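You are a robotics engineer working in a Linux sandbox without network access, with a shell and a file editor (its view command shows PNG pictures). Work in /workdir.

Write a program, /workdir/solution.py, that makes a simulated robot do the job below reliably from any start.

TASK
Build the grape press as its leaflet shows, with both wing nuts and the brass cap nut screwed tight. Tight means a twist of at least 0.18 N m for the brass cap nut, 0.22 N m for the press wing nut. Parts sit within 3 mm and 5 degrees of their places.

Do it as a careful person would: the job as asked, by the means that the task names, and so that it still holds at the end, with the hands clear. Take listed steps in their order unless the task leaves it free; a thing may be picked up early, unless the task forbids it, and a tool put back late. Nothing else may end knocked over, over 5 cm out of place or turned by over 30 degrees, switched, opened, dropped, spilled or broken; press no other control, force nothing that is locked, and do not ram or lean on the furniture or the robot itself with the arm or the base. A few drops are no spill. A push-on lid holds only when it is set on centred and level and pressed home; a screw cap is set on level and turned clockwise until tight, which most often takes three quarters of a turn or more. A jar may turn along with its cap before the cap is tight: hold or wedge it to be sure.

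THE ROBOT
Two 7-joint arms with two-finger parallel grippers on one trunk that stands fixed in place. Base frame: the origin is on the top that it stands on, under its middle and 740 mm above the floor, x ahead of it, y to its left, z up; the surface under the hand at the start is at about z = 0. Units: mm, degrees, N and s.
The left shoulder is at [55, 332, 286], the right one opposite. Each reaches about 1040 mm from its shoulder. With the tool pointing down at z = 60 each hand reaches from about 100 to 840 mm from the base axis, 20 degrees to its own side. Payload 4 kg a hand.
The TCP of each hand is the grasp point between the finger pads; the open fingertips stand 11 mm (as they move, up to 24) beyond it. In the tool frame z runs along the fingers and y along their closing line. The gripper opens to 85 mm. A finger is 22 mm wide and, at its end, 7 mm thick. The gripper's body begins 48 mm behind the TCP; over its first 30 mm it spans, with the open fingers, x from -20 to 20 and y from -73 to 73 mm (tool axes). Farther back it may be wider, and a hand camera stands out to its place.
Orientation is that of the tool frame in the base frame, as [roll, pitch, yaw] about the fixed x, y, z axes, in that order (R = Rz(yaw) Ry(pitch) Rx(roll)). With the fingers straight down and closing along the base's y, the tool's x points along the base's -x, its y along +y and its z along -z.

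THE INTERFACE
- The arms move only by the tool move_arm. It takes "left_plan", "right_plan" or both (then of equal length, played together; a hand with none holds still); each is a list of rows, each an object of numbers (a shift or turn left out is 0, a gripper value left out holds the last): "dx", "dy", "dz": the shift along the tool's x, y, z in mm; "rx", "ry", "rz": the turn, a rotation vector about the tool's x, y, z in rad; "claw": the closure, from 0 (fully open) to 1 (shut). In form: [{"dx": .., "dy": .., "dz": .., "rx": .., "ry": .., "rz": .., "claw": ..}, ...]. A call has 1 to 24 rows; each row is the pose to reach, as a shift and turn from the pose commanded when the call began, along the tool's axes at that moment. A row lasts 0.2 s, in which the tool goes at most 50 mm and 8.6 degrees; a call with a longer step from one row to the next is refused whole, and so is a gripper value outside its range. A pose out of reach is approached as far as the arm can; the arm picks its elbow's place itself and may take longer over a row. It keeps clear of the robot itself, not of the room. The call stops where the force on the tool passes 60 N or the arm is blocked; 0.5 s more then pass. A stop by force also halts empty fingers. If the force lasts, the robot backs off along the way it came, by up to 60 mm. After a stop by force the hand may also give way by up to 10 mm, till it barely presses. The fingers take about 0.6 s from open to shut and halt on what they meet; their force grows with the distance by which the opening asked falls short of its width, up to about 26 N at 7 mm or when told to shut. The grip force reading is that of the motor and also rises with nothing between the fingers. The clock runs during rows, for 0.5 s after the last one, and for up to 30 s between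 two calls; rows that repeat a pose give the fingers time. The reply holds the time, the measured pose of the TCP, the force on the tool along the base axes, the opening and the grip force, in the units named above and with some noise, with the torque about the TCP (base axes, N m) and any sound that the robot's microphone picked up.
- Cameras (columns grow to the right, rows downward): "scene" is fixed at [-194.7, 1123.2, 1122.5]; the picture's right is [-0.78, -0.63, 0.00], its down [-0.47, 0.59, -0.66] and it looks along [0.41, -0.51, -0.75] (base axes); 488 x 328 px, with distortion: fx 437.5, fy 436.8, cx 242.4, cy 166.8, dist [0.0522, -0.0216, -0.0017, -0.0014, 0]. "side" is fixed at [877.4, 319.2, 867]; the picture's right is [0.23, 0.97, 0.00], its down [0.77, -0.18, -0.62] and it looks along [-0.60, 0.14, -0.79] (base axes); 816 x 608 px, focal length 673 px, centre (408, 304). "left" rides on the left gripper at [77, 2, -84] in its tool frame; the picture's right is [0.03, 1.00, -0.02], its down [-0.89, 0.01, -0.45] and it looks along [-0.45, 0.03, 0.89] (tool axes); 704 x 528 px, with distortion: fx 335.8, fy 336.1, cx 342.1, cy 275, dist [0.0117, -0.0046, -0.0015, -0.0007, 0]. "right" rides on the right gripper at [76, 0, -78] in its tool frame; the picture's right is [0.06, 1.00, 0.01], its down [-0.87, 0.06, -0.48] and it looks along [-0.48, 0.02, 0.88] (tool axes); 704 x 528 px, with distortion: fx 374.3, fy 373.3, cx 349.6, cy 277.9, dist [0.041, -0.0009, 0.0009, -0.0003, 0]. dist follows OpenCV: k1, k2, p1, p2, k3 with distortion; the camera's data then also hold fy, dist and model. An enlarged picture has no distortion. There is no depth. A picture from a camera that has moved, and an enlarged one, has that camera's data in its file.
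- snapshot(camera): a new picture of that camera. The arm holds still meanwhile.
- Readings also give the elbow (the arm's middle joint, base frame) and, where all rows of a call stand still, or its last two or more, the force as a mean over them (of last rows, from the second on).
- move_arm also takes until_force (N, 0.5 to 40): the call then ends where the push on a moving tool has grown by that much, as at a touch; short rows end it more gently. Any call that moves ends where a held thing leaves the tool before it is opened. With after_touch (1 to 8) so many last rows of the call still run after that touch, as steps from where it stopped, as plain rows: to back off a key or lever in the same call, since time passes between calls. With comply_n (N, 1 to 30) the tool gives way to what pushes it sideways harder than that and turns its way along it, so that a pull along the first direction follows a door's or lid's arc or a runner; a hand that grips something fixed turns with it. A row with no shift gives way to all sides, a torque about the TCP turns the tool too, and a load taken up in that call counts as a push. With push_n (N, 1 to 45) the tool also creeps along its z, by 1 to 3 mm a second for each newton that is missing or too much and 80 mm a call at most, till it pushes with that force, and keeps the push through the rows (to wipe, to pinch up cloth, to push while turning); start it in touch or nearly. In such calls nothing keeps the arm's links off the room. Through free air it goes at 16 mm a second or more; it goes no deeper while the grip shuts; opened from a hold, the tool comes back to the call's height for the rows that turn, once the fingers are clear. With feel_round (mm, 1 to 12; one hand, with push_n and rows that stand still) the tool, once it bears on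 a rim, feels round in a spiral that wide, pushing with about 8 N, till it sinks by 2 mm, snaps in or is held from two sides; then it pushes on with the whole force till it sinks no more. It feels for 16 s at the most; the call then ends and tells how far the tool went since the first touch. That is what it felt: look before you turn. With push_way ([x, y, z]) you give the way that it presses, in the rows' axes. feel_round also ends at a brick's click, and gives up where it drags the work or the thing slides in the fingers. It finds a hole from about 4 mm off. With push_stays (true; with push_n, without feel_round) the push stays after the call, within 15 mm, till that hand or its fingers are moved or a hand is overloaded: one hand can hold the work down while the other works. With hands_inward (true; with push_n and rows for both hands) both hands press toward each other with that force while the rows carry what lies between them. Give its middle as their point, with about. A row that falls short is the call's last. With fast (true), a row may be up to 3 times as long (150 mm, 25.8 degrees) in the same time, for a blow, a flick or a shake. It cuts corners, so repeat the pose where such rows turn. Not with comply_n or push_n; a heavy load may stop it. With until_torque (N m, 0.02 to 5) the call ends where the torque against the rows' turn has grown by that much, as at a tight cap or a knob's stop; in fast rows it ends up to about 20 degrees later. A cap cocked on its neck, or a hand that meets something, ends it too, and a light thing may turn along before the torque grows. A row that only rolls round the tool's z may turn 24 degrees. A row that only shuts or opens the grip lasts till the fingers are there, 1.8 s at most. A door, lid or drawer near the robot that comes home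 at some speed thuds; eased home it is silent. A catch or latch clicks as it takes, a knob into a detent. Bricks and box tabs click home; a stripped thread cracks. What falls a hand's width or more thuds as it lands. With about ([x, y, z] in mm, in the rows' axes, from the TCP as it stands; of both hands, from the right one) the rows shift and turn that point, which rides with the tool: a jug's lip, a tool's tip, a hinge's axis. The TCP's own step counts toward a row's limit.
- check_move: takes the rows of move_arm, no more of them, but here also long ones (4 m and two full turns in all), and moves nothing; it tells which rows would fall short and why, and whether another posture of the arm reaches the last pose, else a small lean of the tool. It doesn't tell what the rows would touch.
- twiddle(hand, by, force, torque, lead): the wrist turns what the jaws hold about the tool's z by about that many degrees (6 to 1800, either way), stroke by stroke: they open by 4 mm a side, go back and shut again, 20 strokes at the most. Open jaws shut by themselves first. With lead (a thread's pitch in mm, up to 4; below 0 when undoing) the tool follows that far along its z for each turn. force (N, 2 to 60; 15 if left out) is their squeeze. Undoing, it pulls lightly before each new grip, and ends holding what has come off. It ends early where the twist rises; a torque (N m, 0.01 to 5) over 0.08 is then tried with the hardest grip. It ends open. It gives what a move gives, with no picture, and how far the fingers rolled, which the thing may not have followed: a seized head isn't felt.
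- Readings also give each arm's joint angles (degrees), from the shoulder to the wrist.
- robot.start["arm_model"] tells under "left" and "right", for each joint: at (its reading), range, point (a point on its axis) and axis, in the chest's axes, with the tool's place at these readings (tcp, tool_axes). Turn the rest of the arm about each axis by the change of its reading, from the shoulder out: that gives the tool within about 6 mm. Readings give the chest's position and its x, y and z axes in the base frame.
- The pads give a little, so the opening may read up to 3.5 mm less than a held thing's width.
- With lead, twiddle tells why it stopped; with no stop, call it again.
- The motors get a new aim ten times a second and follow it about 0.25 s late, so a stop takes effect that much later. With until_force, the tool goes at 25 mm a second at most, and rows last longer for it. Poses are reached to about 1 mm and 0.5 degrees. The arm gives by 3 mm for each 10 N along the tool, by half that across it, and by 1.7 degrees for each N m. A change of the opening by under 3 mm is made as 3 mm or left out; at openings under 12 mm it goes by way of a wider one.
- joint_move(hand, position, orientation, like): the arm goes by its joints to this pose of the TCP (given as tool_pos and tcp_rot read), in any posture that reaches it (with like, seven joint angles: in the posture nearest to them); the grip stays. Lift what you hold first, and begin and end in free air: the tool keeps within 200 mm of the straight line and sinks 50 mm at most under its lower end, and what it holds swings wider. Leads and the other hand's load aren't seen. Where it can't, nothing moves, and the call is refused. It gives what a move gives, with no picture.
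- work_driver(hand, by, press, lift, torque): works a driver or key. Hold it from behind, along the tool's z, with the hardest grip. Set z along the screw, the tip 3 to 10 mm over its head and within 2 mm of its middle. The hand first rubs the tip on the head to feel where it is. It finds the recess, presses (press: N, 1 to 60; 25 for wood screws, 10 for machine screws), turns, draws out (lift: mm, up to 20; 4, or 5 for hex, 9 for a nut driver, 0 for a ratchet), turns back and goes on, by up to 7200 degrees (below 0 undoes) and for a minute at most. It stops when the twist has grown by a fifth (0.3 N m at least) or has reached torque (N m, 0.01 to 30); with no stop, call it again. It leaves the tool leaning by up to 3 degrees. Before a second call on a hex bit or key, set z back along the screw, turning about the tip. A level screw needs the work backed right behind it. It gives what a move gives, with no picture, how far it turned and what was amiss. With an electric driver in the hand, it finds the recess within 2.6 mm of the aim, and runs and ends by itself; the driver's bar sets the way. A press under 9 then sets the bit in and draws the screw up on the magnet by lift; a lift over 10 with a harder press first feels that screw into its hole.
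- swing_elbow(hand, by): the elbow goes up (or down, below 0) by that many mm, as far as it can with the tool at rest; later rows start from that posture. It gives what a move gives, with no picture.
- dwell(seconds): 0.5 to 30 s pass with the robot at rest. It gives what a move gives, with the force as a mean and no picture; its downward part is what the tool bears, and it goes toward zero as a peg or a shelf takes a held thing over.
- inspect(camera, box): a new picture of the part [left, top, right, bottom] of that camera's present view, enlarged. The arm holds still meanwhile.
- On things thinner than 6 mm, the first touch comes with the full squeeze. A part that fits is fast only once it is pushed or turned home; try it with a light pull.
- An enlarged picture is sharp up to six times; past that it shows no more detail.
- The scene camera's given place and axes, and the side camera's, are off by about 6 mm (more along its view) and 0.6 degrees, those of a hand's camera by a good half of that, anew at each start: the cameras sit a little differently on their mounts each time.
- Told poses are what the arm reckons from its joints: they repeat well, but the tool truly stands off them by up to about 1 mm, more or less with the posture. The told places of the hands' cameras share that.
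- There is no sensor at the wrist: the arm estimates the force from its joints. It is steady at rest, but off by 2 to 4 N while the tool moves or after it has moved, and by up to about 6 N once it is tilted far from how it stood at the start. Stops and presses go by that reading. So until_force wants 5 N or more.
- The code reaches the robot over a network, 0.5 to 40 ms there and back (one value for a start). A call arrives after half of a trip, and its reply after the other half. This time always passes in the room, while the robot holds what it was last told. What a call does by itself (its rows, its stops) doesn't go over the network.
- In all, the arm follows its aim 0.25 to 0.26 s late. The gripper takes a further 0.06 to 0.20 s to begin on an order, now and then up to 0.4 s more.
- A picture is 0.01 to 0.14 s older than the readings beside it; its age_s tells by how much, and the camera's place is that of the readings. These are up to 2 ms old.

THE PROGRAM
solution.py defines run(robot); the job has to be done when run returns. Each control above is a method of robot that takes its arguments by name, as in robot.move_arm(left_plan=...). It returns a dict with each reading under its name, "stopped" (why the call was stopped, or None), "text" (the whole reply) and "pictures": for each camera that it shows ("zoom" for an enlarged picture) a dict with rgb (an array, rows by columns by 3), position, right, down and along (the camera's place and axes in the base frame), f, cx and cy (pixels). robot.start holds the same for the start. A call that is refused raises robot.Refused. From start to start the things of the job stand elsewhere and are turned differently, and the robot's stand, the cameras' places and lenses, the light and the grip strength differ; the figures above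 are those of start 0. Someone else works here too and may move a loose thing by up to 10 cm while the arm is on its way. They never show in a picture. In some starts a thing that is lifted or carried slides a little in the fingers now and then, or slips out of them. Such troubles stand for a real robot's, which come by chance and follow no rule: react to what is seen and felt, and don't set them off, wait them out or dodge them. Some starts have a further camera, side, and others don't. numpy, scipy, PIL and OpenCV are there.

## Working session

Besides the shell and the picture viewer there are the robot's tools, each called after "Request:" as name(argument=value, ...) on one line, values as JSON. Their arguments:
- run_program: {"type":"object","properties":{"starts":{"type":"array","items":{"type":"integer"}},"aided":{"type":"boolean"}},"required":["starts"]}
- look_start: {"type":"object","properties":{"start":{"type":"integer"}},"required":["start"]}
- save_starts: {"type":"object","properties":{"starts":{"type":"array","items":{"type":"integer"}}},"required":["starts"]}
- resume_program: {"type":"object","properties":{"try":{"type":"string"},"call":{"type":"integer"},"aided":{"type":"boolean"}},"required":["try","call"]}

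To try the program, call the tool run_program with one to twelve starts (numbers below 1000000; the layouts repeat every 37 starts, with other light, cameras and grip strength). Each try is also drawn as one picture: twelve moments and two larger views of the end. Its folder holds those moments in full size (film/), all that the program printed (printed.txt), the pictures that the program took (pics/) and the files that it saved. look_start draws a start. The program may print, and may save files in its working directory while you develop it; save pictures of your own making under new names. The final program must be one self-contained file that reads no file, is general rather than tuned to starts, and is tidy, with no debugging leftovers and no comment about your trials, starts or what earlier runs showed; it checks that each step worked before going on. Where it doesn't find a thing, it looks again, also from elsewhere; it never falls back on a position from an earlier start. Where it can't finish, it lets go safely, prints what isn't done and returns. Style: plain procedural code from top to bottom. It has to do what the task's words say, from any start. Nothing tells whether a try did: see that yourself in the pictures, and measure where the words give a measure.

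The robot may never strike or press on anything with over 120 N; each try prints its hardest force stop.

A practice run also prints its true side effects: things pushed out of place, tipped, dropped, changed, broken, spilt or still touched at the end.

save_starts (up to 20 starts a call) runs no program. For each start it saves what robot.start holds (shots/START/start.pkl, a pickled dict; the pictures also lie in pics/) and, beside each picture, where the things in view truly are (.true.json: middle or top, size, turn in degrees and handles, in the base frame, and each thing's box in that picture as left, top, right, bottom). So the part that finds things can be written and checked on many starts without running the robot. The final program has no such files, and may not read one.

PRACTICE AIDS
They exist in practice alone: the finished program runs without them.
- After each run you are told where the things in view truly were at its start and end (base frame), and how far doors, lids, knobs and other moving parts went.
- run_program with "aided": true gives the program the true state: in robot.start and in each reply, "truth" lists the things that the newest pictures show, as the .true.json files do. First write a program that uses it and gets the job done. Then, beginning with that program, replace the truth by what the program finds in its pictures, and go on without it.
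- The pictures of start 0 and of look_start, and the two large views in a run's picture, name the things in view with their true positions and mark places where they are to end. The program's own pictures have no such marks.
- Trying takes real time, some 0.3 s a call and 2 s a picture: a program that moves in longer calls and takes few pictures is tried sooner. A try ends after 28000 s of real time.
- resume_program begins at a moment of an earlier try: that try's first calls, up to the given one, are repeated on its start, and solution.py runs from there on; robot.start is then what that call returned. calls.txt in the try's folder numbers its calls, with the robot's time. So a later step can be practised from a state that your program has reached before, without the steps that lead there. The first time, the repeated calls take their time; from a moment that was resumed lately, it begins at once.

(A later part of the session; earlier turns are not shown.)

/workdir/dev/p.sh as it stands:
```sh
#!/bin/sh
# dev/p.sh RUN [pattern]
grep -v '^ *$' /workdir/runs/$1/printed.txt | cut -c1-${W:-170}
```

```bash
cd /workdir && for s in 9 18; do echo == $s; W=230 dev/p.sh 025_start$s | grep -v '   sight p\|   held p\|   base p\|took.*True\|   short [0-1-]' ; done
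```

```text
== 9
[t21 w16 p3] base (175.6 555.8 -0.0 y-90.0 l0.0) 0.9838569941595547
   straighten left (172.7 533.7 363.1 y-0.0 l21.7) [ 48 -42  69  98  18 105  17] [-70   4   0  96  -7 100  71] None 6.0s
   straighten right (170.6 -663.6 400.5 y-71.9 l0.4) [ 42 -15  97  86  15  93 -15] [-67   5   5  84   0  91   0] None 5.8s
  calib n 11 rms [2.25 0.61 0.85 1.48 3.2  1.08] [-4.06 -3.49 -1.25 -0.   -0.58 -2.04 -3.95  2.6   0.09 -0.15 -0.13  0.79  1.19 -2.91 -0.04  0.22 -0.11]
  calib n 11 rms [2.22 0.61 0.87 1.5  3.23 1.09] [ 0.03  0.02  0.04 -0.01 -0.01 -2.01 -3.92  2.61  0.1  -0.16 -0.12  0.79  1.2  -2.93 -0.04  0.22 -0.1 ]
[t79 w65 p14] calibrated True (172.2 559.8 -1.2 y-90.1 l0.0) 0.9781
[t131 w120 p24] survey leaflet (459.1 479.7 -1.2 y12.0 l0.0) base(172.2 559.8 -1.2 y-90.1 l0.0) full rack(114.1 772.1 -0.1 y-87.3 l0.1) crossbar(292.0 792.1 -0.8 y-65.6 l0.0) hoop(372.4 376.5 -1.5 y-66.1 l0.0) strainer(-17.3 439.3
[0.5  0.5  0.47 0.46 0.44 0.44 0.44 0.43 0.41 0.4 ]
[t158 w139 p27] staves (-10.5 798.7 9.3 y-84.0 l0.1) (-7.7 734.4 9.3 y-84.8 l0.2) (33.9 736.8 9.2 y-87.8 l0.2) (74.9 738.3 9.1 y-87.6 l0.1) (31.0 801.1 9.2 y-87.2 l0.1) (153.8 806.6 9.0 y-87.8 l0.4) (157.2 742.2 8.9 y-87.8 l0.1) (
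#0 call 64 strainer
[t158 w139 p27] TAKE strainer (-17.3 439.3 -0.1 y-0.2 l0.0) left cost 10.2 w 14 tool (-20.0 444.0 32.0 y119.8 l32.0) -> (177.5 558.9 60.2 y-10.1 l32.0)
   took t165.1 False w 71.4 0.0 [1.2, -1.0, 0.9]
[t165 w144 p28] TAKE strainer (-18.9 441.3 -0.5 y7.8 l0.1) left cost 10.1 w 14 tool (-22.2 445.6 31.6 y127.9 l32.0) -> (177.5 558.9 60.2 y-10.1 l32.0)
#1 call 90 stave
[t196 w170 p33] TAKE stave (89.0 803.9 9.1 y-87.8 l0.3) left cost 3.7 w 27 tool (87.4 804.0 104.7 y-177.8 l9.8) -> (171.5 505.1 123.5 y90.0 l10.0)
   straighten left (73.9 803.8 359.8 y-177.4 l0.2) [  62  -27  133   70   20   91 -108] [-86  22   4  69  -1  89 -93] None 7.2s
   took t220.9 False w 14.0 0.0 [-1.4, -1.0, 0.1]
[t221 w186 p35] TAKE stave (88.6 804.8 8.9 y-87.6 l0.5) left cost 3.8 w 27 tool (91.5 805.0 104.4 y2.4 l10.5) -> (171.5 505.1 123.5 y90.0 l10.0)
   took t238.3 False w 13.3 0.0 [1.3, -0.8, 0.9]
[t238 w197 p37] TAKE stave (-10.5 798.7 9.3 y-84.0 l0.1) left cost 2.0 w 27 tool (-12.4 798.6 104.9 y-174.0 l9.9) -> (171.5 505.1 123.5 y90.0 l10.0)
#2 call 136 stave
[t272 w224 p42] TAKE stave (87.6 804.5 8.7 y-87.9 l1.1) left cost 3.7 w 27 tool (87.5 804.1 104.3 y2.0 l8.9) -> (171.8 614.2 123.4 y90.1 l10.0)
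#3 call 158 stave
[t302 w249 p47] TAKE stave (-7.7 734.4 9.3 y-84.8 l0.2) left cost 6.2 w 10 tool (-7.5 736.5 105.4 y95.3 l10.0) -> (137.0 515.3 123.7 y143.8 l10.0)
   took t316.6 False w 14.6 0.1 [-1.6, 0.2, 0.1]
[t317 w259 p49] TAKE stave (-6.7 735.8 9.4 y-84.3 l0.2) left cost 6.7 w 10 tool (-6.4 733.4 105.5 y95.7 l10.2) -> (137.0 515.3 123.7 y-36.2 l10.0)
#4 call 190 stave
[t343 w283 p54] TAKE stave (33.9 736.8 9.2 y-87.8 l0.2) left cost 4.5 w 10 tool (34.1 736.7 104.3 y92.2 l0.2) -> (117.8 542.0 122.7 y107.9 l0.0)
#5 call 212 stave
[t372 w308 p59] TAKE stave (74.9 738.3 9.1 y-87.6 l0.1) left cost 3.8 w 10 tool (74.9 738.2 104.2 y92.4 l0.1) -> (205.7 513.8 122.4 y36.0 l0.0)
#6 call 234 stave
[t398 w331 p64] TAKE stave (31.0 801.1 9.2 y-87.2 l0.1) left cost 2.1 w 10 tool (31.1 801.3 104.3 y92.8 l0.1) -> (117.6 576.9 122.5 y71.9 l0.0)
#7 call 256 stave
[t426 w356 p69] TAKE stave (153.8 806.6 9.0 y-87.8 l0.4) left cost 2.8 w 10 tool (154.2 807.1 104.1 y92.2 l0.4) -> (226.4 541.9 122.6 y72.0 l0.0)
[t452 w379 p74] TAKE stave (226.0 543.0 30.3 y-108.6 l0.2) left cost 3.2 w 10 tool (225.6 543.1 125.4 y71.4 l0.2) -> (226.2 541.8 122.5 y71.9 l0.0)
#8 call 300 stave
[t475 w401 p79] TAKE stave (157.2 742.2 8.9 y-87.8 l0.1) left cost 2.5 w 10 tool (157.0 742.2 104.0 y92.2 l0.1) -> (138.6 605.4 122.8 y35.9 l0.0)
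#9 call 322 stave
[t500 w424 p84] TAKE stave (113.4 805.1 9.0 y-87.3 l0.4) left cost 1.4 w 10 tool (112.8 804.8 104.2 y92.7 l0.4) -> (226.6 577.8 122.8 y-72.0 l0.0)
   !send c341 t525.9 left 9 until_force row 5: touch (226.2 577.8 142.6 y-72.3 l2.5) 
   !send c346 t529.6 left 9 until_force row 5: touch (225.3 576.9 142.4 y-72.2 l2.4) 
   !send c351 t533.0 left 9 until_force row 5: touch (228.6 578.8 142.5 y-72.3 l2.3) 
   !send c356 t536.4 left 9 until_force row 5: touch (225.5 579.8 142.6 y-72.2 l2.3) 
   !send c361 t539.9 left 9 until_force row 5: touch (226.2 576.5 142.3 y-72.2 l2.5) 
[t556 w481 p98] TAKE stave (112.6 804.5 9.3 y-87.5 l0.2) left cost 1.4 w 10 tool (112.9 804.5 104.4 y92.5 l0.2) -> (225.7 577.3 123.2 y108.0 l0.0)
#10 call 394 stave
[t581 w504 p103] TAKE stave (116.1 740.2 9.0 y-87.7 l0.1) left cost 1.4 w 10 tool (116.0 740.3 104.2 y92.3 l0.1) -> (205.7 605.8 122.7 y-36.0 l0.0)
[t610 w530 p108] TAKE stave (205.3 604.9 30.5 y144.6 l0.4) left cost 3.0 w 10 tool (205.9 604.6 125.6 y-35.4 l0.4) -> (205.3 605.6 122.8 y144.1 l0.0)
#11 call 439 hoop
[t639 w558 p113] TAKE hoop (372.4 376.5 -1.5 y-66.1 l0.0) left cost 0.2 w 5 tool (426.5 400.6 40.9 y-66.1 l0.0) -> (231.5 559.8 155.3 y-90.1 l0.1)
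   short 2.0 [-1.   0.9]
[t691 w613 p118] TAKE hoop (166.8 559.5 114.2 y-89.7 l0.9) left cost 0.0 w 5 tool (225.4 559.7 157.6 y90.3 l0.9) -> (230.7 559.6 155.2 y89.9 l0.1)
#12 call 491 crossbar
[t740 w668 p123] TAKE crossbar (292.0 792.1 -0.8 y-65.6 l0.0) left cost 0.1 w 35 tool (292.1 792.1 63.8 y-65.6 l0.0) -> (172.3 559.7 176.2 y90.0 l0.1)
#13 call 513 washer
[t775 w702 p128] TAKE washer (95.1 213.2 -1.3 y0.0 l0.0) right cost 10.1 w 24 tool (99.0 211.8 26.4 y160.0 l32.0) -> (173.8 456.2 198.0 y110.0 l32.0)
#14 call 537 washer
[t812 w734 p133] TAKE washer (157.6 340.0 -1.2 y0.0 l0.0) left cost 12.5 w 24 tool (161.5 338.6 26.4 y-20.0 l32.0) -> (168.0 664.1 197.9 y130.3 l32.0)
   took t830.4 False w 60.6 0.1 [-2.1, 0.0, 0.4]
[t830 w746 p134] TAKE washer (158.7 340.1 -1.2 y-8.0 l0.0) left cost 12.1 w 24 tool (162.8 339.5 26.4 y-8.0 l32.0) -> (168.0 664.1 197.9 y130.3 l32.0)
   took t837.6 False w 60.6 0.0 [-1.8, 0.5, -0.1]
[t838 w752 p135] TAKE washer (158.7 339.9 -1.2 y-0.0 l0.0) left cost 12.0 w 24 tool (162.6 338.5 26.5 y-20.0 l32.0) -> (168.0 664.1 197.9 y130.3 l32.0)
#15 call 571 wing nut
[t867 w786 p140] TAKE wing nut (178.8 288.9 -1.2 y0.5 l0.0) left cost 10.5 w 22 tool (183.1 288.9 27.2 y0.5 l32.0) -> (373.5 555.3 27.1 y-90.0 l32.0)
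[t904 w816 p144] TAKE wing nut (372.8 560.4 -1.6 y-89.6 l0.0) left cost 1.7 w 22 tool (372.8 560.4 24.6 y-89.6 l0.0) -> (173.7 459.8 204.9 y110.0 l0.1)
   !send c611 t933.6 left 6 until_force row 5: touch (172.0 459.7 213.9 y109.7 l0.6) 
   short 8.1 [-0.1  0.4]
   !send c684 t1084.3 left 24 about until_torque row 23: torque (171.3 459.4 205.4 y-109.2 l0.1) 
   !send c690 t1092.8 left 24 about until_torque row 6: torque (171.9 459.3 205.4 y68.7 l0.6) 
   tight True 8.3/3/63 7.9/0/62 7.1/1/60 6.4/0/59 5.6/0/57 4.7/0/56 3.8/1/61 3.3/1/60 2.5/1/66 1.7/0/65 0.8/0/64 0.1/8/58 0.1/36/60 0.1/35/65
#16 call 695 wing nut
[t1096 w1152 p163] TAKE wing nut (-23.7 250.4 -1.3 y-13.8 l0.0) left cost 19.1 w 22 tool (-32.5 252.6 25.8 y166.2 l45.0) -> (372.0 550.2 25.7 y-90.0 l45.0)
[t1140 w1193 p167] TAKE wing nut (370.9 559.2 -1.2 y90.3 l0.0) left cost 0.7 w 22 tool (370.9 559.2 25.0 y-89.7 l0.0) -> (172.3 659.1 204.9 y130.0 l0.1)
   !send c737 t1169.9 left 6 until_force row 6: touch (173.5 659.5 213.6 y129.2 l0.1) 
   short 8.5 [-0.2  0.2]
   !send c810 t1326.8 left 24 about until_torque row 9: torque (173.5 659.9 204.8 y79.7 l0.1) 
   !send c816 t1334.6 left 24 about until_torque row 6: torque (173.3 659.9 204.7 y79.3 l0.1) 
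   tight True 8.5/-1/61 7.8/1/60 7.1/1/60 6.3/0/59 5.4/0/58 4.6/0/55 3.8/0/56 3.0/0/58 2.4/0/63 1.6/0/65 0.9/0/62 0.0/10/60 0.2/36/66 0.0/37/66
#17 call 821 handle
[t1338 w1598 p186] TAKE handle (345.5 626.7 -1.6 y2.1 l0.0) left cost 0.9 w 17 tool (345.5 626.7 24.7 y2.1 l0.0) -> (172.7 560.4 214.8 y89.7 l0.1)
   straighten left (173.3 659.6 360.2 y79.2 l0.4) [ -3  27 102  93 -26  92  27] [-70   5   1  92   0  83  -8] None 5.5s
   !send c840 t1368.4 left 10 until_force row 9: touch (171.9 560.5 226.2 y89.6 l0.3) 
   short 9.6 [0.2 0.7]
#18 call 849 cap nut
[t1376 w1649 p193] TAKE cap nut (209.1 394.6 -1.3 y0.0 l0.0) left cost 5.5 w 25 tool (210.6 394.6 26.7 y0.0 l20.0) -> (371.9 536.2 26.5 y80.0 l20.0)
[t1408 w1677 p197] TAKE cap nut (371.1 535.8 -2.1 y79.5 l0.0) left cost 0.6 w 25 tool (371.1 535.8 24.0 y-100.5 l0.0) -> (171.9 559.8 228.1 y149.6 l0.1)
   took t1420.6 False w 59.7 0.1 [0.1, 0.8, 0.6]
[t1421 w1685 p198] TAKE cap nut (370.3 536.8 -2.0 y87.6 l0.0) left cost 0.6 w 25 tool (370.3 536.8 24.0 y-112.4 l0.0) -> (171.9 559.8 228.1 y149.6 l0.1)
   !send c895 t1448.6 left 5 until_force row 5: touch (170.9 560.5 235.0 y147.7 l0.6) 
   short 5.5 [0.4 0.3]
   tight True the twist at the wrist rose to the torque asked for
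[t1725 w2313 p203] END
== 18
   straighten right (438.5 -321.7 360.5 y156.4 l0.1) [-52  30 -87  85  30  92 123] [ -5   9  -7  87   1  84 154] None 4.3s
[t18 w12 p1] base (228.5 -72.2 0.0 y-7.0 l0.0) 0.9751203194803636
  calib n 14 rms [0.51 0.43 0.64 1.3  1.11 0.52] [ 0.72  1.31 -2.21 -0.5   0.53 -0.4   1.48  1.39  0.16 -0.23  0.23 -1.04 -1.17 -1.24  0.11  0.21 -0.17]
  calib n 14 rms [0.47 0.42 0.64 1.27 1.11 0.52] [ 0.   -0.   -0.02 -0.    0.   -0.4   1.48  1.38  0.16 -0.23  0.23 -1.04 -1.17 -1.24  0.11  0.22 -0.17]
[t79 w70 p15] calibrated True (229.4 -70.9 -2.2 y-7.5 l0.0) 0.9803
[t152 w159 p31] survey leaflet (558.8 -48.4 -2.2 y6.0 l0.0) base(229.4 -70.9 -2.2 y-7.5 l0.0) full rack(187.8 185.3 -2.6 y-72.3 l0.1) crossbar(256.8 342.4 -2.4 y-7.9 l0.0) hoop(466.0 -315.0 -2.7 y55.7 l0.0) strainer(288.0 -215.3 -
   straighten right (264.6 230.2 413.2 y161.1 l21.6) [ 35  40 -74  57  40  84  68] [63 25 -5 58 -7 77 94] None 4.5s
[0.63 0.59 0.58 0.55 0.55 0.55 0.52 0.51 0.5  0.49 0.23 0.22 0.22]
[t198 w188 p34] staves (101.2 190.7 7.8 y-71.9 l0.5) (120.2 129.1 8.2 y-72.3 l0.1) (140.0 203.4 7.4 y-72.2 l0.3) (198.2 154.1 8.0 y-68.9 l0.3) (159.9 141.7 7.4 y-72.7 l0.2) (275.4 245.0 7.5 y-73.8 l0.4) (178.6 216.7 8.0 y-72.0 l0.
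#0 call 79 strainer
[t198 w188 p34] TAKE strainer (288.0 -215.3 -1.2 y-0.2 l0.0) left cost 0.5 w 14 tool (288.0 -215.3 28.7 y-0.2 l0.0) -> (229.4 -70.9 57.1 y-67.5 l0.0)
#1 call 103 stave
[t240 w221 p39] TAKE stave (101.2 190.7 7.8 y-71.9 l0.5) right cost 1.0 w 27 tool (100.5 191.0 102.6 y-161.9 l0.5) -> (285.4 -78.2 121.2 y172.4 l0.0)
#2 call 127 stave
[t280 w249 p44] TAKE stave (120.2 129.1 8.2 y-72.3 l0.1) right cost 0.3 w 27 tool (120.1 129.2 103.0 y17.7 l0.1) -> (173.2 -63.8 121.3 y-7.5 l0.0)
#3 call 150 stave
[t310 w275 p49] TAKE stave (140.0 203.4 7.4 y-72.2 l0.3) right cost 1.4 w 27 tool (140.3 203.7 102.2 y-162.2 l0.3) -> (204.7 -122.3 121.6 y64.4 l0.0)
#4 call 173 stave
[t343 w305 p54] TAKE stave (198.2 154.1 8.0 y-68.9 l0.3) right cost 3.4 w 10 tool (198.6 154.4 103.3 y-68.9 l0.3) -> (179.3 -98.4 122.5 y-61.6 l0.0)
   !send c191 t367.6 right 9 until_force row 4: touch (179.6 -96.5 145.5 y-62.7 l1.9) 
   short 20.3 [0.6 0.5]
   !send c196 t371.0 right 9 until_force row 5: touch (181.1 -95.0 145.3 y-62.2 l1.9) 
   short 20.0 [0.7 1.5]
#5 call 205 stave
[t378 w342 p63] TAKE stave (159.9 141.7 7.4 y-72.7 l0.2) right cost 1.7 w 10 tool (160.0 142.0 102.7 y107.3 l0.2) -> (239.5 -126.6 121.8 y10.3 l0.0)
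#6 call 228 stave
[t410 w370 p68] TAKE stave (275.4 245.0 7.5 y-73.8 l0.4) right cost 1.5 w 10 tool (275.5 245.6 102.8 y106.2 l0.4) -> (270.6 -110.4 122.2 y46.6 l0.0)
#7 call 250 stave
[t438 w398 p73] TAKE stave (178.6 216.7 8.0 y-72.0 l0.1) right cost 2.2 w 10 tool (178.8 216.6 103.3 y108.0 l0.1) -> (188.3 -32.1 122.3 y46.5 l0.1)
#8 call 272 stave
[t466 w424 p78] TAKE stave (237.9 167.0 8.1 y-74.5 l0.1) right cost 2.7 w 10 tool (237.9 166.9 103.4 y105.5 l0.1) -> (218.9 -14.9 122.3 y-169.5 l0.1)
#9 call 294 stave
[t493 w449 p83] TAKE stave (277.4 179.3 8.1 y-70.7 l0.2) right cost 1.3 w 10 tool (277.2 179.5 103.4 y-70.7 l0.2) -> (279.9 -43.9 122.0 y-61.5 l0.0)
#10 call 317 stave
[t526 w479 p88] TAKE stave (219.5 228.7 7.4 y-72.7 l0.4) right cost 1.3 w 10 tool (218.9 228.8 102.7 y107.3 l0.4) -> (254.2 -19.7 122.1 y-25.5 l0.0)
   !send c336 t554.1 right 9 until_force row 5: touch (253.9 -18.7 141.9 y-26.6 l2.6) 
#11 call 345 hoop
[t561 w515 p95] TAKE hoop (466.0 -315.0 -2.7 y55.7 l0.0) right cost 0.2 w 5 tool (417.0 -281.6 39.8 y-124.3 l0.0) -> (237.7 -12.0 154.6 y172.4 l0.1)
#12 call 371 crossbar
[t616 w578 p100] TAKE crossbar (256.8 342.4 -2.4 y-7.9 l0.0) right cost 0.4 w 35 tool (256.8 342.4 62.3 y172.1 l0.0) -> (229.9 -71.1 176.1 y172.5 l0.0)
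#13 call 393 washer
[t647 w609 p105] TAKE washer (457.9 -124.7 -2.2 y-0.0 l0.0) right cost 0.3 w 25 tool (457.9 -124.7 23.2 y-0.0 l0.0) -> (328.9 -84.0 195.5 y32.4 l0.0)
#14 call 416 washer
[t677 w635 p110] TAKE washer (248.5 -329.2 -2.2 y0.0 l0.0) left cost 0.6 w 25 tool (248.5 -329.2 23.2 y0.0 l0.0) -> (130.3 -58.4 195.6 y32.5 l0.0)
   took t694.0 False w 60.3 0.1 [-1.2, 1.8, 1.0]
[t694 w645 p111] TAKE washer (247.9 -329.3 -2.1 y-8.0 l0.0) left cost 0.3 w 25 tool (247.9 -329.3 23.3 y-8.0 l0.0) -> (130.3 -58.4 195.6 y32.5 l0.0)
#15 call 445 wing nut
[t720 w679 p116] TAKE wing nut (71.8 -229.6 -2.2 y23.7 l0.0) left cost 6.9 w 47 tool (70.6 -227.1 24.3 y113.7 l20.0) -> (381.1 77.1 24.1 y-45.0 l20.0)
   straighten left (234.7 -200.7 358.3 y132.7 l0.4) [ 51  48 -70  45  47 107 133] [ 66  37 -15  46   9  98 151] None 3.1s
[t769 w714 p120] TAKE wing nut (377.3 76.0 -3.0 y-127.3 l0.0) left cost 0.5 w 22 tool (377.3 76.0 23.3 y-127.3 l0.0) -> (328.4 -83.9 204.2 y12.5 l0.0)
   !send c487 t796.4 left 6 until_force row 6: touch (328.9 -84.1 211.0 y12.2 l0.5) 
   short 7.0 [-0.   0.1]
   !send c548 t922.0 left 24 about until_torque row 10: torque (328.7 -84.3 203.1 y-48.8 l0.6) 
   !send c554 t930.2 left 24 about until_torque row 6: torque (328.5 -84.2 203.5 y-50.9 l0.2) 
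   tight True 6.6/0/73 6.0/0/73 5.5/0/78 4.2/0/75 3.6/1/73 3.1/0/70 2.2/0/75 1.5/0/74 0.7/1/73 -0.3/0/73 -0.1/35/65 -0.2/36/67
#16 call 559 wing nut
[t934 w993 p137] TAKE wing nut (125.7 -396.9 -2.3 y38.9 l0.0) right cost 12.0 w 47 tool (128.7 -400.5 24.5 y-51.1 l32.0) -> (382.4 75.4 24.3 y-45.0 l32.0)
   straighten left (328.5 -83.9 360.5 y-51.1 l0.4) [ 91  36  71  66 -34  99  20] [57 26  0 64  0 91 -6] None 3.9s
   straighten right (167.0 -661.6 400.4 y-72.1 l0.2) [-7  8 78 86 -8 92 12] [-68   4   5  85   0  91   1] None 4.3s
[t978 w1029 p141] TAKE wing nut (378.7 78.0 -2.9 y50.2 l0.0) right cost 0.5 w 22 tool (378.7 78.0 23.4 y50.2 l0.0) -> (130.1 -58.0 204.2 y152.4 l0.0)
   straighten right (378.7 78.1 359.1 y50.4 l0.2) [ 25  42 -67  57  39 101 -27] [51 29 -1 59  0 92 -2] None 3.7s
   !send c602 t1007.5 right 6 until_force row 6: touch (131.1 -57.4 210.7 y151.8 l0.1) 
   short 6.8 [ 0.3 -0. ]
   !send c663 t1132.2 right 24 about until_torque row 10: torque (130.3 -57.0 203.8 y97.6 l0.4) 
   !send c669 t1140.1 right 24 about until_torque row 6: torque (130.1 -56.6 203.5 y95.1 l0.3) 
   tight True 6.9/2/70 6.1/1/67 5.2/2/68 4.8/0/70 4.0/1/68 3.3/0/72 2.7/1/73 1.9/1/74 1.1/1/70 0.5/0/68 0.2/35/72 0.3/35/72
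#17 call 674 handle
[t1144 w1317 p158] TAKE handle (425.8 -37.1 -2.7 y68.3 l0.0) right cost 0.8 w 17 tool (425.8 -37.1 23.7 y68.3 l0.0) -> (229.9 -70.5 214.1 y-7.6 l0.0)
   straighten right (236.1 -56.4 359.9 y77.1 l0.1) [  -4   36 -107   94   35   97  -24] [49  2 -8 95  0 83 20] None 5.3s
#18 call 697 cap nut
[t1179 w1362 p163] TAKE cap nut (143.2 -288.1 -2.3 y0.0 l0.0) left cost 5.7 w 25 tool (144.6 -287.6 25.6 y20.0 l20.0) -> (406.0 54.4 25.5 y20.0 l20.0)
   took t1199.9 False w 59.8 0.0 [-2.0, 0.7, 0.6]
[t1200 w1377 p164] TAKE cap nut (143.8 -288.2 -2.5 y8.1 l0.0) left cost 5.1 w 25 tool (145.1 -287.5 25.4 y28.1 l20.0) -> (406.0 54.4 25.5 y20.0 l20.0)
   !send c715 t1215.8 left 4 row 4: the held thing left the tool (145.6 -286.5 65.1 y28.7 l19.8) 
   took t1215.8 False w -25.5 22.3 [-3.1, 1.3, 0.2]
[t1216 w1391 p166] TAKE cap nut (143.8 -288.2 -2.5 y8.8 l0.0) left cost 5.1 w 25 tool (145.1 -287.4 25.4 y28.8 l20.0) -> (406.0 54.4 25.5 y20.0 l20.0)
   took t1225.2 False w 59.8 0.1 [-2.9, -0.1, 1.7]
[t1225 w1401 p167] TAKE cap nut (142.4 -286.6 -2.5 y0.3 l0.0) left cost 5.5 w 25 tool (143.9 -286.0 25.4 y20.3 l20.0) -> (406.0 54.4 25.5 y20.0 l20.0)
   took t1234.0 False w 59.8 0.0 [-1.7, 1.1, 0.3]
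[t1234 w1409 p168] TAKE cap nut (142.0 -286.4 -2.6 y-7.9 l0.0) left cost 5.3 w 25 tool (143.3 -285.6 25.4 y32.1 l20.0) -> (405.7 54.9 25.5 y40.0 l20.0)
[t1262 w1436 p172] TAKE cap nut (404.7 52.5 -2.4 y0.1 l0.0) left cost 0.2 w 25 tool (404.7 52.5 23.7 y0.1 l0.0) -> (229.7 -70.9 227.5 y52.4 l0.0)
   took t1271.2 False w 59.3 0.0 [-2.5, 2.0, 1.7]
[t1271 w1443 p173] TAKE cap nut (404.9 53.1 -2.5 y-7.9 l0.0) left cost 0.2 w 25 tool (404.9 53.1 23.6 y-7.9 l0.0) -> (229.7 -70.9 227.5 y52.4 l0.0)
   !send c769 t1293.2 left 5 until_force row 5: touch (229.8 -71.6 233.1 y50.4 l0.2) 
   short 5.4 [ 0.6 -0.3]
   tight True the twist at the wrist rose to the torque asked for
[t1453 w1792 p178] END
```

View /workdir/runs/025_start18/film.png

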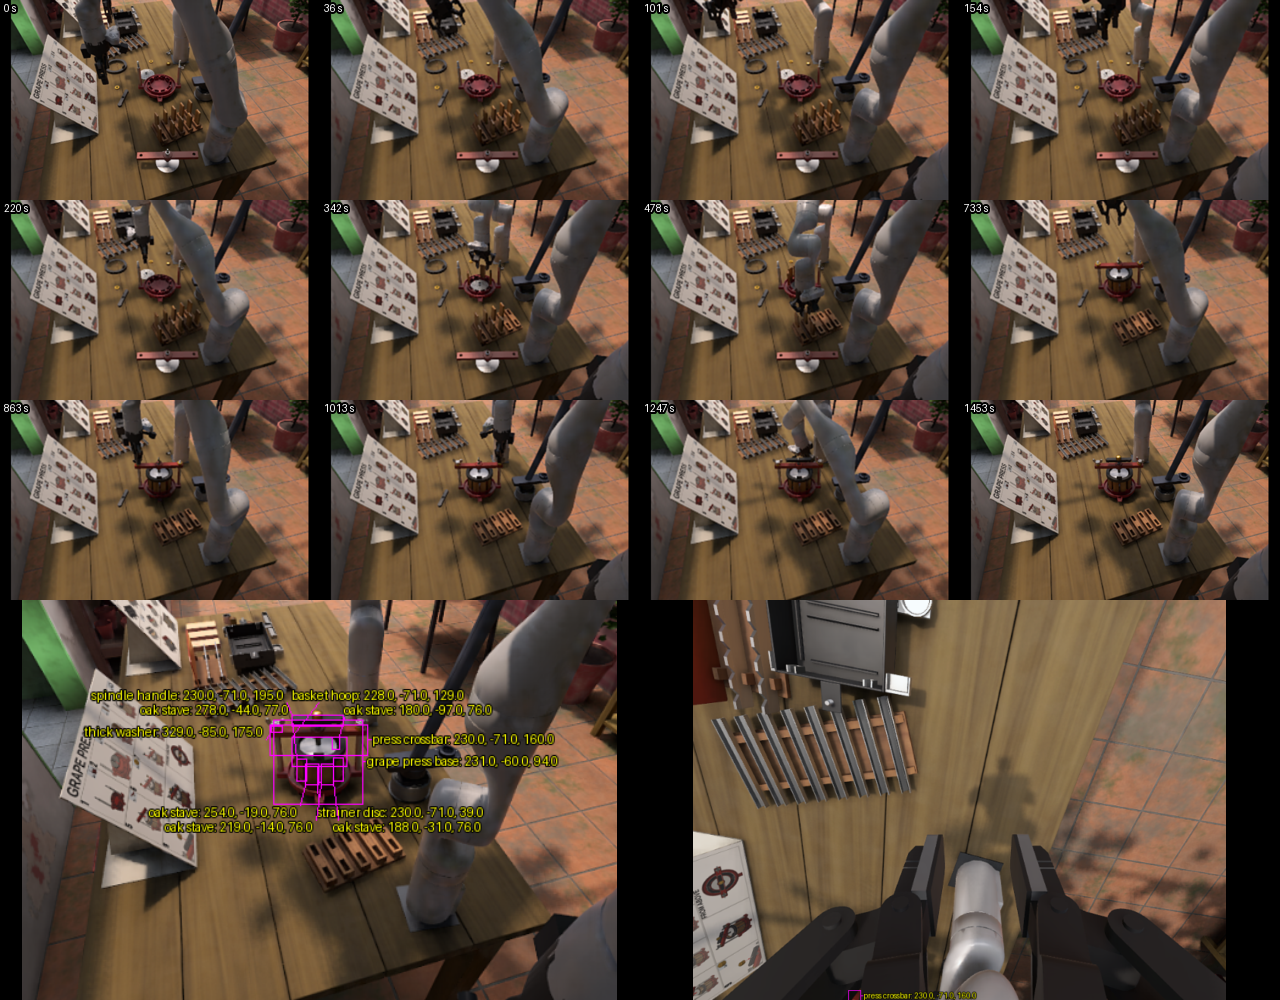

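```bash
cd /workdir && W=200 dev/p.sh 025_start1 | head -50; cat dev/ov.py; python3 dev/ov.py 520 025_start1:82:stave 025_start1:84:stave 025_start1:87:stave
```

```text
[t14 w9 p1] base (375.0 36.2 0.0 y58.4 l0.0) 0.9531287502672465
   straighten left (460.4 27.8 362.4 y-161.4 l22.1) [-17  39 -83  77  28  77 101] [ 14  19 -16  78 -15  73 135] None 3.8s
  calib n 14 rms [1.3  0.49 0.8  1.56 1.85 1.32] [-1.46  1.17 -2.38  0.07 -1.52 -2.36  2.51  0.07  0.37  0.05  0.27 -2.42 -2.02 10.1   0.19  0.02  0.01]
  calib n 14 rms [1.33 0.51 0.82 1.59 1.85 1.35] [-0.   -0.   -0.07  0.    0.02 -2.38  2.52  0.06  0.37  0.05  0.27 -2.43 -2.02 10.08  0.19  0.02  0.01]
[t64 w55 p15] calibrated True (373.3 35.6 -2.4 y58.5 l0.0) 0.9388
   straighten right (169.2 -663.4 398.0 y-72.0 l0.3) [ 40 -16  94  86  16  92 -17] [-71   5   2  85   0  90   0] None 5.7s
[t152 w149 p33] survey leaflet (614.2 -73.1 -2.4 y2.0 l0.0) base(373.3 35.6 -2.4 y58.5 l0.0) full rack(574.0 352.1 -1.6 y-62.4 l0.1) crossbar(300.8 303.4 -2.2 y-9.5 l0.0) hoop(498.8 -227.1 -3.2 y-84.2
   straighten right (441.8 52.2 401.0 y135.1 l0.3) [ 25  44 -68  41  44 111  69] [ 47  34   6  42  -3 104  92] None 8.0s
   straighten left (168.1 662.2 400.4 y72.1 l0.2) [-10   8  74  86  -8  92  11] [-71   5   2  84   0  91   0] None 4.1s
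[0.59 0.54 0.52 0.49 0.47 0.47 0.47 0.46 0.44 0.42]
[t188 w173 p36] staves (659.7 361.3 6.7 y-62.7 l0.2) (630.8 416.5 7.0 y-62.8 l0.3) (589.2 324.5 7.3 y-63.5 l0.2) (624.5 342.4 7.6 y-61.9 l0.2) (595.7 398.0 7.0 y-62.4 l0.1) (520.2 288.2 7.4 y-62.7 l0.
#0 call 79 strainer
[t188 w173 p36] TAKE strainer (103.4 116.6 -2.7 y0.0 l0.0) right cost 0.6 w 13 tool (103.4 116.6 26.9 y0.0 l0.0) -> (373.3 35.6 55.3 y178.5 l0.0)
   straighten right (168.3 -662.8 397.6 y-71.8 l0.0) [ 40 -18  92  86  17  93 -19] [-72   5   0  85   0  90   0] None 5.8s
   sight p36 True 0.75 [ 0.4 -0.6 -0.6] [0. 0. 8.]
   took t210.1 False w 72.2 0.1 [0.3, -1.8, 1.7]
[t210 w186 p37] TAKE strainer (103.9 116.0 -3.3 y8.0 l0.0) right cost 0.3 w 13 tool (103.9 116.0 26.3 y8.0 l0.0) -> (373.3 35.6 55.3 y178.5 l0.0)
   sight p37 True 0.73 [0.1 0.3 0.4] [ 0.  0. -8.]
   took t216.2 False w 72.2 0.1 [0.4, -0.4, 2.3]
[t216 w190 p38] TAKE strainer (103.9 116.3 -3.0 y0.0 l0.1) right cost 0.3 w 13 tool (104.0 116.3 26.7 y0.0 l0.1) -> (373.3 35.6 55.3 y178.5 l0.0)
   sight p38 True 0.75 [-0.3 -0.1 -0.1] [0. 0. 8.]
   held p39 0.70 [ 0.2 -0.5 -0.9] [-0.1 -0.6  2. ] w 13.6
   took t229.4 True w 0.1 39.8 [-1.7, -1.2, -0.8]
   straighten right (373.1 35.2 359.9 y176.1 l0.5) [ 14  46 -87  66  48 104  91] [ 49  23  -1  68   1  89 126] None 4.6s
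   held p40 0.65 [0.  0.7 0.4] [ 0.1  0.3 -0. ] w 0.1
   base p41 0.60 sh 0.58 [ 0.3  0.3 -1.1] [ 0. -0. -0.]
   short -0.2 [-0.5 -0.2]
   sight p42 True 0.69 [ 0.7  0.  -0. ] [-0.1  0.2  3. ]
#1 call 114 stave
[t252 w219 p43] TAKE stave (659.7 361.3 6.7 y-62.7 l0.2) left cost 0.9 w 26 tool (659.6 361.0 98.0 y27.3 l0.2) -> (401.8 82.4 115.9 y-121.6 l0.0)
   sight p43 True 0.59 [ 0.5 -0.5  0.5] [-0.5 -0.   0.2]
   held p44 0.64 [ 0.   1.2 -0.9] [ 0.6 -0.1  0.1] w 13.4
   took t275.8 True w 0.2 39.5 [-0.4, 0.9, -1.9]
   straighten left (401.8 83.3 360.4 y-121.7 l0.3) [ -9  38 -89  78  39  98  49] [34 15 -3 79  1 86 85] None 4.5s
   held p45 0.65 [ 0.4 -0.2 -0.9] [ 0.5 -0.6  0.1] w 0.2
   base p46 0.57 sh 0.76 [-0.2 -0.2  0.1] [ 0. -0. -0.]
   short -0.6 [0.1 0. ]
   sight p47 True 0.65 [0.3 0.3 1. ] [-0.2 -0.2 -0.9]
#2 call 139 stave
[t295 w251 p48] TAKE stave (630.8 416.5 7.0 y-62.8 l0.3) left cost 0.2 w 26 tool (630.8 416.1 98.2 y27.2 l0.3) -> (344.8 -10.7 116.0 y58.4 l0.0)
   sight p48 True 0.55 [ 0.  -1.3  0.4] [-1.2  0.1  0.3]
   held p49 0.64 [ 0.9  1.8 -1. ] [ 1.1 -0.4  0.1] w 13.4
   took t311.4 True w 0.2 40.5 [0.5, -0.3, -1.8]
   held p50 0.65 [-0.7  0.2 -1.9] [ 1.2 -0.6 -0.3] w 0.2
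   base p51 0.55 sh 0.73 [0.2 0.7 0.1] [ 0.  -0.   0.2]
   short -1.3 [0.5 0.2]
   sight p52 True 0.61 [ 0.3 -0.2  0.6] [ 0.8  0.  -0.2]
#3 call 161 stave
[t326 w276 p53] TAKE stave (589.2 324.5 7.3 y-63.5 l0.2) left cost 1.0 w 26 tool (589.1 324.2 98.5 y26.5 l0.2) -> (337.4 77.7 116.1 y-49.4 l0.0)
   sight p53 True 0.61 [ 0.2 -0.7  0.2] [-1.1  0.1  0.8]
"""python3 dev/ov.py W RUN:pic:name[:radius] ... -> tmp/m.png overlay of best logged fit"""
exec(open('/workdir/dev/lib.py').read())
W=int(sys.argv[1]);ims=[]
for a in sys.argv[2:]:
    run,n,name,*r=a.split(':');n=int(n);name=name.replace('_',' ')
    job,L,pic=opened(run);p=pic(n)
    f=max([f for f in L['fits'] if f[0]==n and f[1]==name],key=lambda f:f[4]);T=f[3]
    p.rgb=np.uint8(np.clip((p.rgb/255)**.7*270,0,255))
    im=crop(p,apply(sized(job,T),SHAPES[name].points.mean(0)),float(r[0]) if r else max(PARTS[name].radius*1.2,60*(name=='stave')),W,draw(job,p,name,T))
    cv2.putText(im,'%s %d %.2f'%(run[-7:],n,f[4]),(3,14),0,.5,(0,255,255),1);ims.append(im)
c=max(1,1300//W);c=min(c,len(ims));ims+=[ims[0]*0]*(-len(ims)%c)
cv2.imwrite('/workdir/tmp/m.png',np.vstack([np.hstack(ims[i:i+c]) for i in range(0,len(ims),c)]))
```

View /workdir/tmp/m.png

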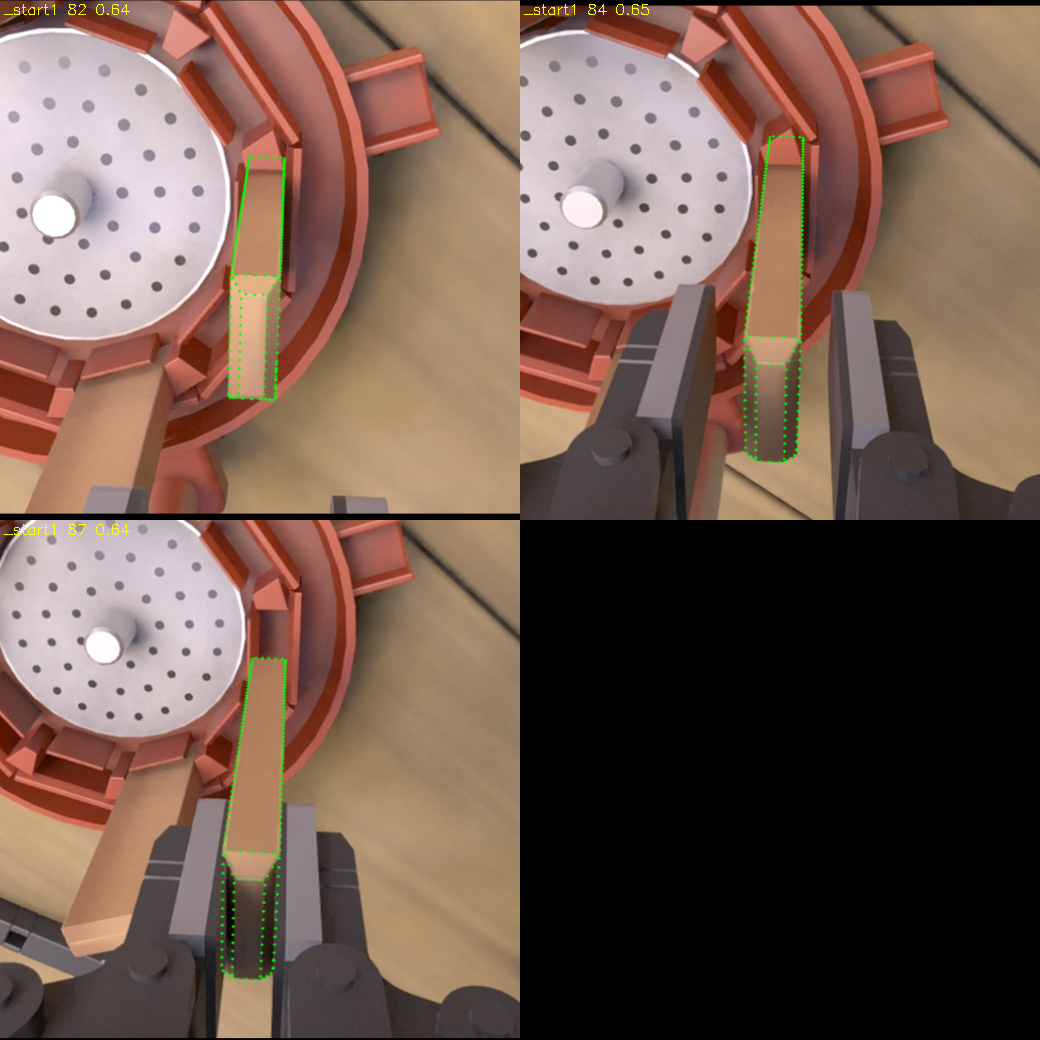

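```bash
cd /workdir && W=200 dev/p.sh 025_start9 | sed -n '/^#9 /,/^#13 /p' | cut -c1-130; python3 dev/ov.py 430 025_start9:85:stave 025_start9:86:stave 025_start9:87:base:80
```

```text
#9 call 322 stave
[t500 w424 p84] TAKE stave (113.4 805.1 9.0 y-87.3 l0.4) left cost 1.4 w 10 tool (112.8 804.8 104.2 y92.7 l0.4) -> (226.6 577.8 12
   sight p84 True 0.62 [ 0.6 -0.9  0.2] [-0.4 -0.6 -0.2]
   held p85 0.63 [-2.1  0.6 -1. ] [0.1 1.1 0.2] w 13.9
   took t513.7 True w 0.2 26.3 [-0.7, -0.6, -0.4]
   held p86 0.43 [-2.2 -0.2  0.2] [-0.2  1.   0.3] w -0.2
   base p87 0.45 sh 0.41 [ 0.7 -1.   0.1] [-0. -0. -0.]
   !send c341 t525.9 left 9 until_force row 5: touch (226.2 577.8 142.6 y-72.3 l2.5) 
   short 19.6 [0.5 0.5]
   held p88 0.42 [ 0.5  0.4 -0.2] [ 0.3 -0.1 -0.4] w -0.2
   base p89 0.48 sh 0.43 [-0.3  0.3 -0.1] [-0.  -0.  -0.1]
   !send c346 t529.6 left 9 until_force row 5: touch (225.3 576.9 142.4 y-72.2 l2.4) 
   short 19.2 [0.8 0.2]
   held p90 0.45 [0. 0. 0.] [0. 0. 0.] w -0.2
   base p91 0.48 sh 0.44 [-0.2 -0.  -0. ] [-0.  -0.   0.1]
   !send c351 t533.0 left 9 until_force row 5: touch (228.6 578.8 142.5 y-72.3 l2.3) 
   short 19.3 [1.2 1. ]
   held p92 0.45 [ 0.  -0.1  0.2] [-0.1 -0.1  0.1] w -0.2
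   base p93 0.47 sh 0.44 [ 0.3 -0.1  0.2] [-0. -0.  0.]
   !send c356 t536.4 left 9 until_force row 5: touch (225.5 579.8 142.6 y-72.2 l2.3) 
   short 19.4 [0.1 1.2]
   held p94 0.43 [-0.   0.1  0.1] [ 0.1  0.  -0.2] w -0.2
   base p95 0.46 sh 0.44 [-0.2 -0.   0.2] [-0. -0. -0.]
   !send c361 t539.9 left 9 until_force row 5: touch (226.2 576.5 142.3 y-72.2 l2.5) 
   short 19.0 [-0.1  0.6]
   held p96 0.45 [ 2.7 -0.  -0.7] [-0.1 -1.1  0.1] w -0.2
   short -1.6 [0.4 0.2]
   sight p97 True 0.58 [-0.1  0.1  0.1] [-0.1  0.4 -0.1]
[t556 w481 p98] TAKE stave (112.6 804.5 9.3 y-87.5 l0.2) left cost 1.4 w 10 tool (112.9 804.5 104.4 y92.5 l0.2) -> (225.7 577.3 12
   sight p98 True 0.61 [ 0.4 -0.   0.4] [-0.  -0.1 -0.1]
   held p99 0.57 [-3.2 -0.2 -0.6] [-0.3  1.3 -0.1] w 13.9
   took t567.7 True w -0.2 26.7 [-0.5, -1.8, 0.4]
   held p100 0.46 [ 2.   0.8 -2. ] [ 0.4 -0.6  0.5] w -0.2
   base p101 0.42 sh 0.47 [-0.1  0.6 -0.5] [0. 0. 0.]
   short 0.3 [0.6 0.8]
   sight p102 True 0.66 [-0.9  0.2  2.8] [-0.2  0.2  0.1]
#10 call 394 stave
[t581 w504 p103] TAKE stave (116.1 740.2 9.0 y-87.7 l0.1) left cost 1.4 w 10 tool (116.0 740.3 104.2 y92.3 l0.1) -> (205.7 605.8 1
   sight p103 True 0.56 [-1.5 -0.7  0. ] [-0.3  0.8  0.3]
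   held p104 0.50 [-0.2  0.2 -0.3] [ 0.2 -0.2  0.4] w 13.9
   took t594.6 True w -0.2 26.3 [-2.0, -0.4, 0.8]
   held p105 0.43 [ 1.3 -0.3 -1.1] [-0.1 -0.3 -0.3] w -0.2
   base p106 0.44 sh 0.46 [ 0.2 -0.3  0.1] [0. 0. 0.]
   short -0.1 [0.3 0.1]
   sight p107 True 0.62 [-0.4  0.6  2.9] [ 0.1 -0.4  0.4]
[t610 w530 p108] TAKE stave (205.3 604.9 30.5 y144.6 l0.4) left cost 3.0 w 10 tool (205.9 604.6 125.6 y-35.4 l0.4) -> (205.3 605.6
   sight p108 True 0.60 [ 0.2 -0.3  0.3] [-0.   0.  -0.1]
   held p109 0.43 [-2.9 -0.2 -2.1] [-0.1  1.5  0.2] w 13.9
   took t622.1 True w -0.2 27.1 [-1.6, -0.7, -0.8]
   held p110 0.37 [ 3.2  0.3 -1.9] [-0.  -1.2  0.1] w -0.2
   base p111 0.41 sh 0.57 [-0.3  0.3  0.1] [-0.  -0.  -0.2]
   short -0.8 [0.3 0.2]
   sight p112 True 0.67 [-0.2  0.5  2.1] [-0.  -0.3 -0.6]
#11 call 439 hoop
[t639 w558 p113] TAKE hoop (372.4 376.5 -1.5 y-66.1 l0.0) left cost 0.2 w 5 tool (426.5 400.6 40.9 y-66.1 l0.0) -> (231.5 559.8 15
   sight p113 True 0.68 [-0.1 -0.5  0.1] [-0.1  0.  -0.1]
   held p114 0.66 [ 0.3  0.3 -1. ] [-0.2 -0.2 -0. ] w 14.0
   took t657.6 True w -0.1 25.0 [-0.7, -0.2, -2.0]
   held p115 0.56 [ 0.2 -0.6 -1.4] [ 1.2 -0.2  0.2] w -0.1
   base p116 0.43 sh 0.35 [ 0.3 -0.8 -0.1] [ 0. -0.  0.]
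   short 2.0 [-1.   0.9]
   sight p117 True 0.56 [ 0.2 -4.6  1.5] [0.9 0.  0.4]
[t691 w613 p118] TAKE hoop (166.8 559.5 114.2 y-89.7 l0.9) left cost 0.0 w 5 tool (225.4 559.7 157.6 y90.3 l0.9) -> (230.7 559.6 1
   sight p118 True 0.64 [-0.2  0.8 -0.2] [ 0.1 -0.1 -0.3]
   held p119 0.54 [ 0.5  0.5 -0.4] [ 0.5  0.2 -0. ] w 14.7
   took t710.0 True w -0.1 25.1 [0.3, 0.2, -2.4]
   held p120 0.53 [-0.   0.6 -0.8] [0.8 0.4 0. ] w -0.1
   base p121 0.40 sh 0.38 [ 0.   0.7 -0.2] [-0.   0.   0.1]
   short 1.5 [-0.2 -1.4]
   sight p122 True 0.63 [ 0.7 -2.1  1.4] [0.7 0.6 0.4]
#12 call 491 crossbar
[t740 w668 p123] TAKE crossbar (292.0 792.1 -0.8 y-65.6 l0.0) left cost 0.1 w 35 tool (292.1 792.1 63.8 y-65.6 l0.0) -> (172.3 559
   sight p123 True 0.51 [-0.9  0.1  0. ] [-0.1  0.  -0. ]
   held p124 0.38 [ 0.1  0.5 -0.4] [-0.1 -0.3  0. ] w 14.0
   took t757.8 True w -0.1 26.7 [-1.3, -0.4, -3.3]
   held p125 0.41 [ 0.5  0.2 -0.8] [ 0.2  1.2 -0.1] w -0.1
   base p126 0.58 sh 0.09 [-0.1  0.  -0. ] [0. 0. 0.]
   short 0.2 [-0.3  1. ]
   sight p127 True 0.49 [0.7 0.8 0.5] [0.1 0.2 0.1]
#13 call 513 washer
```

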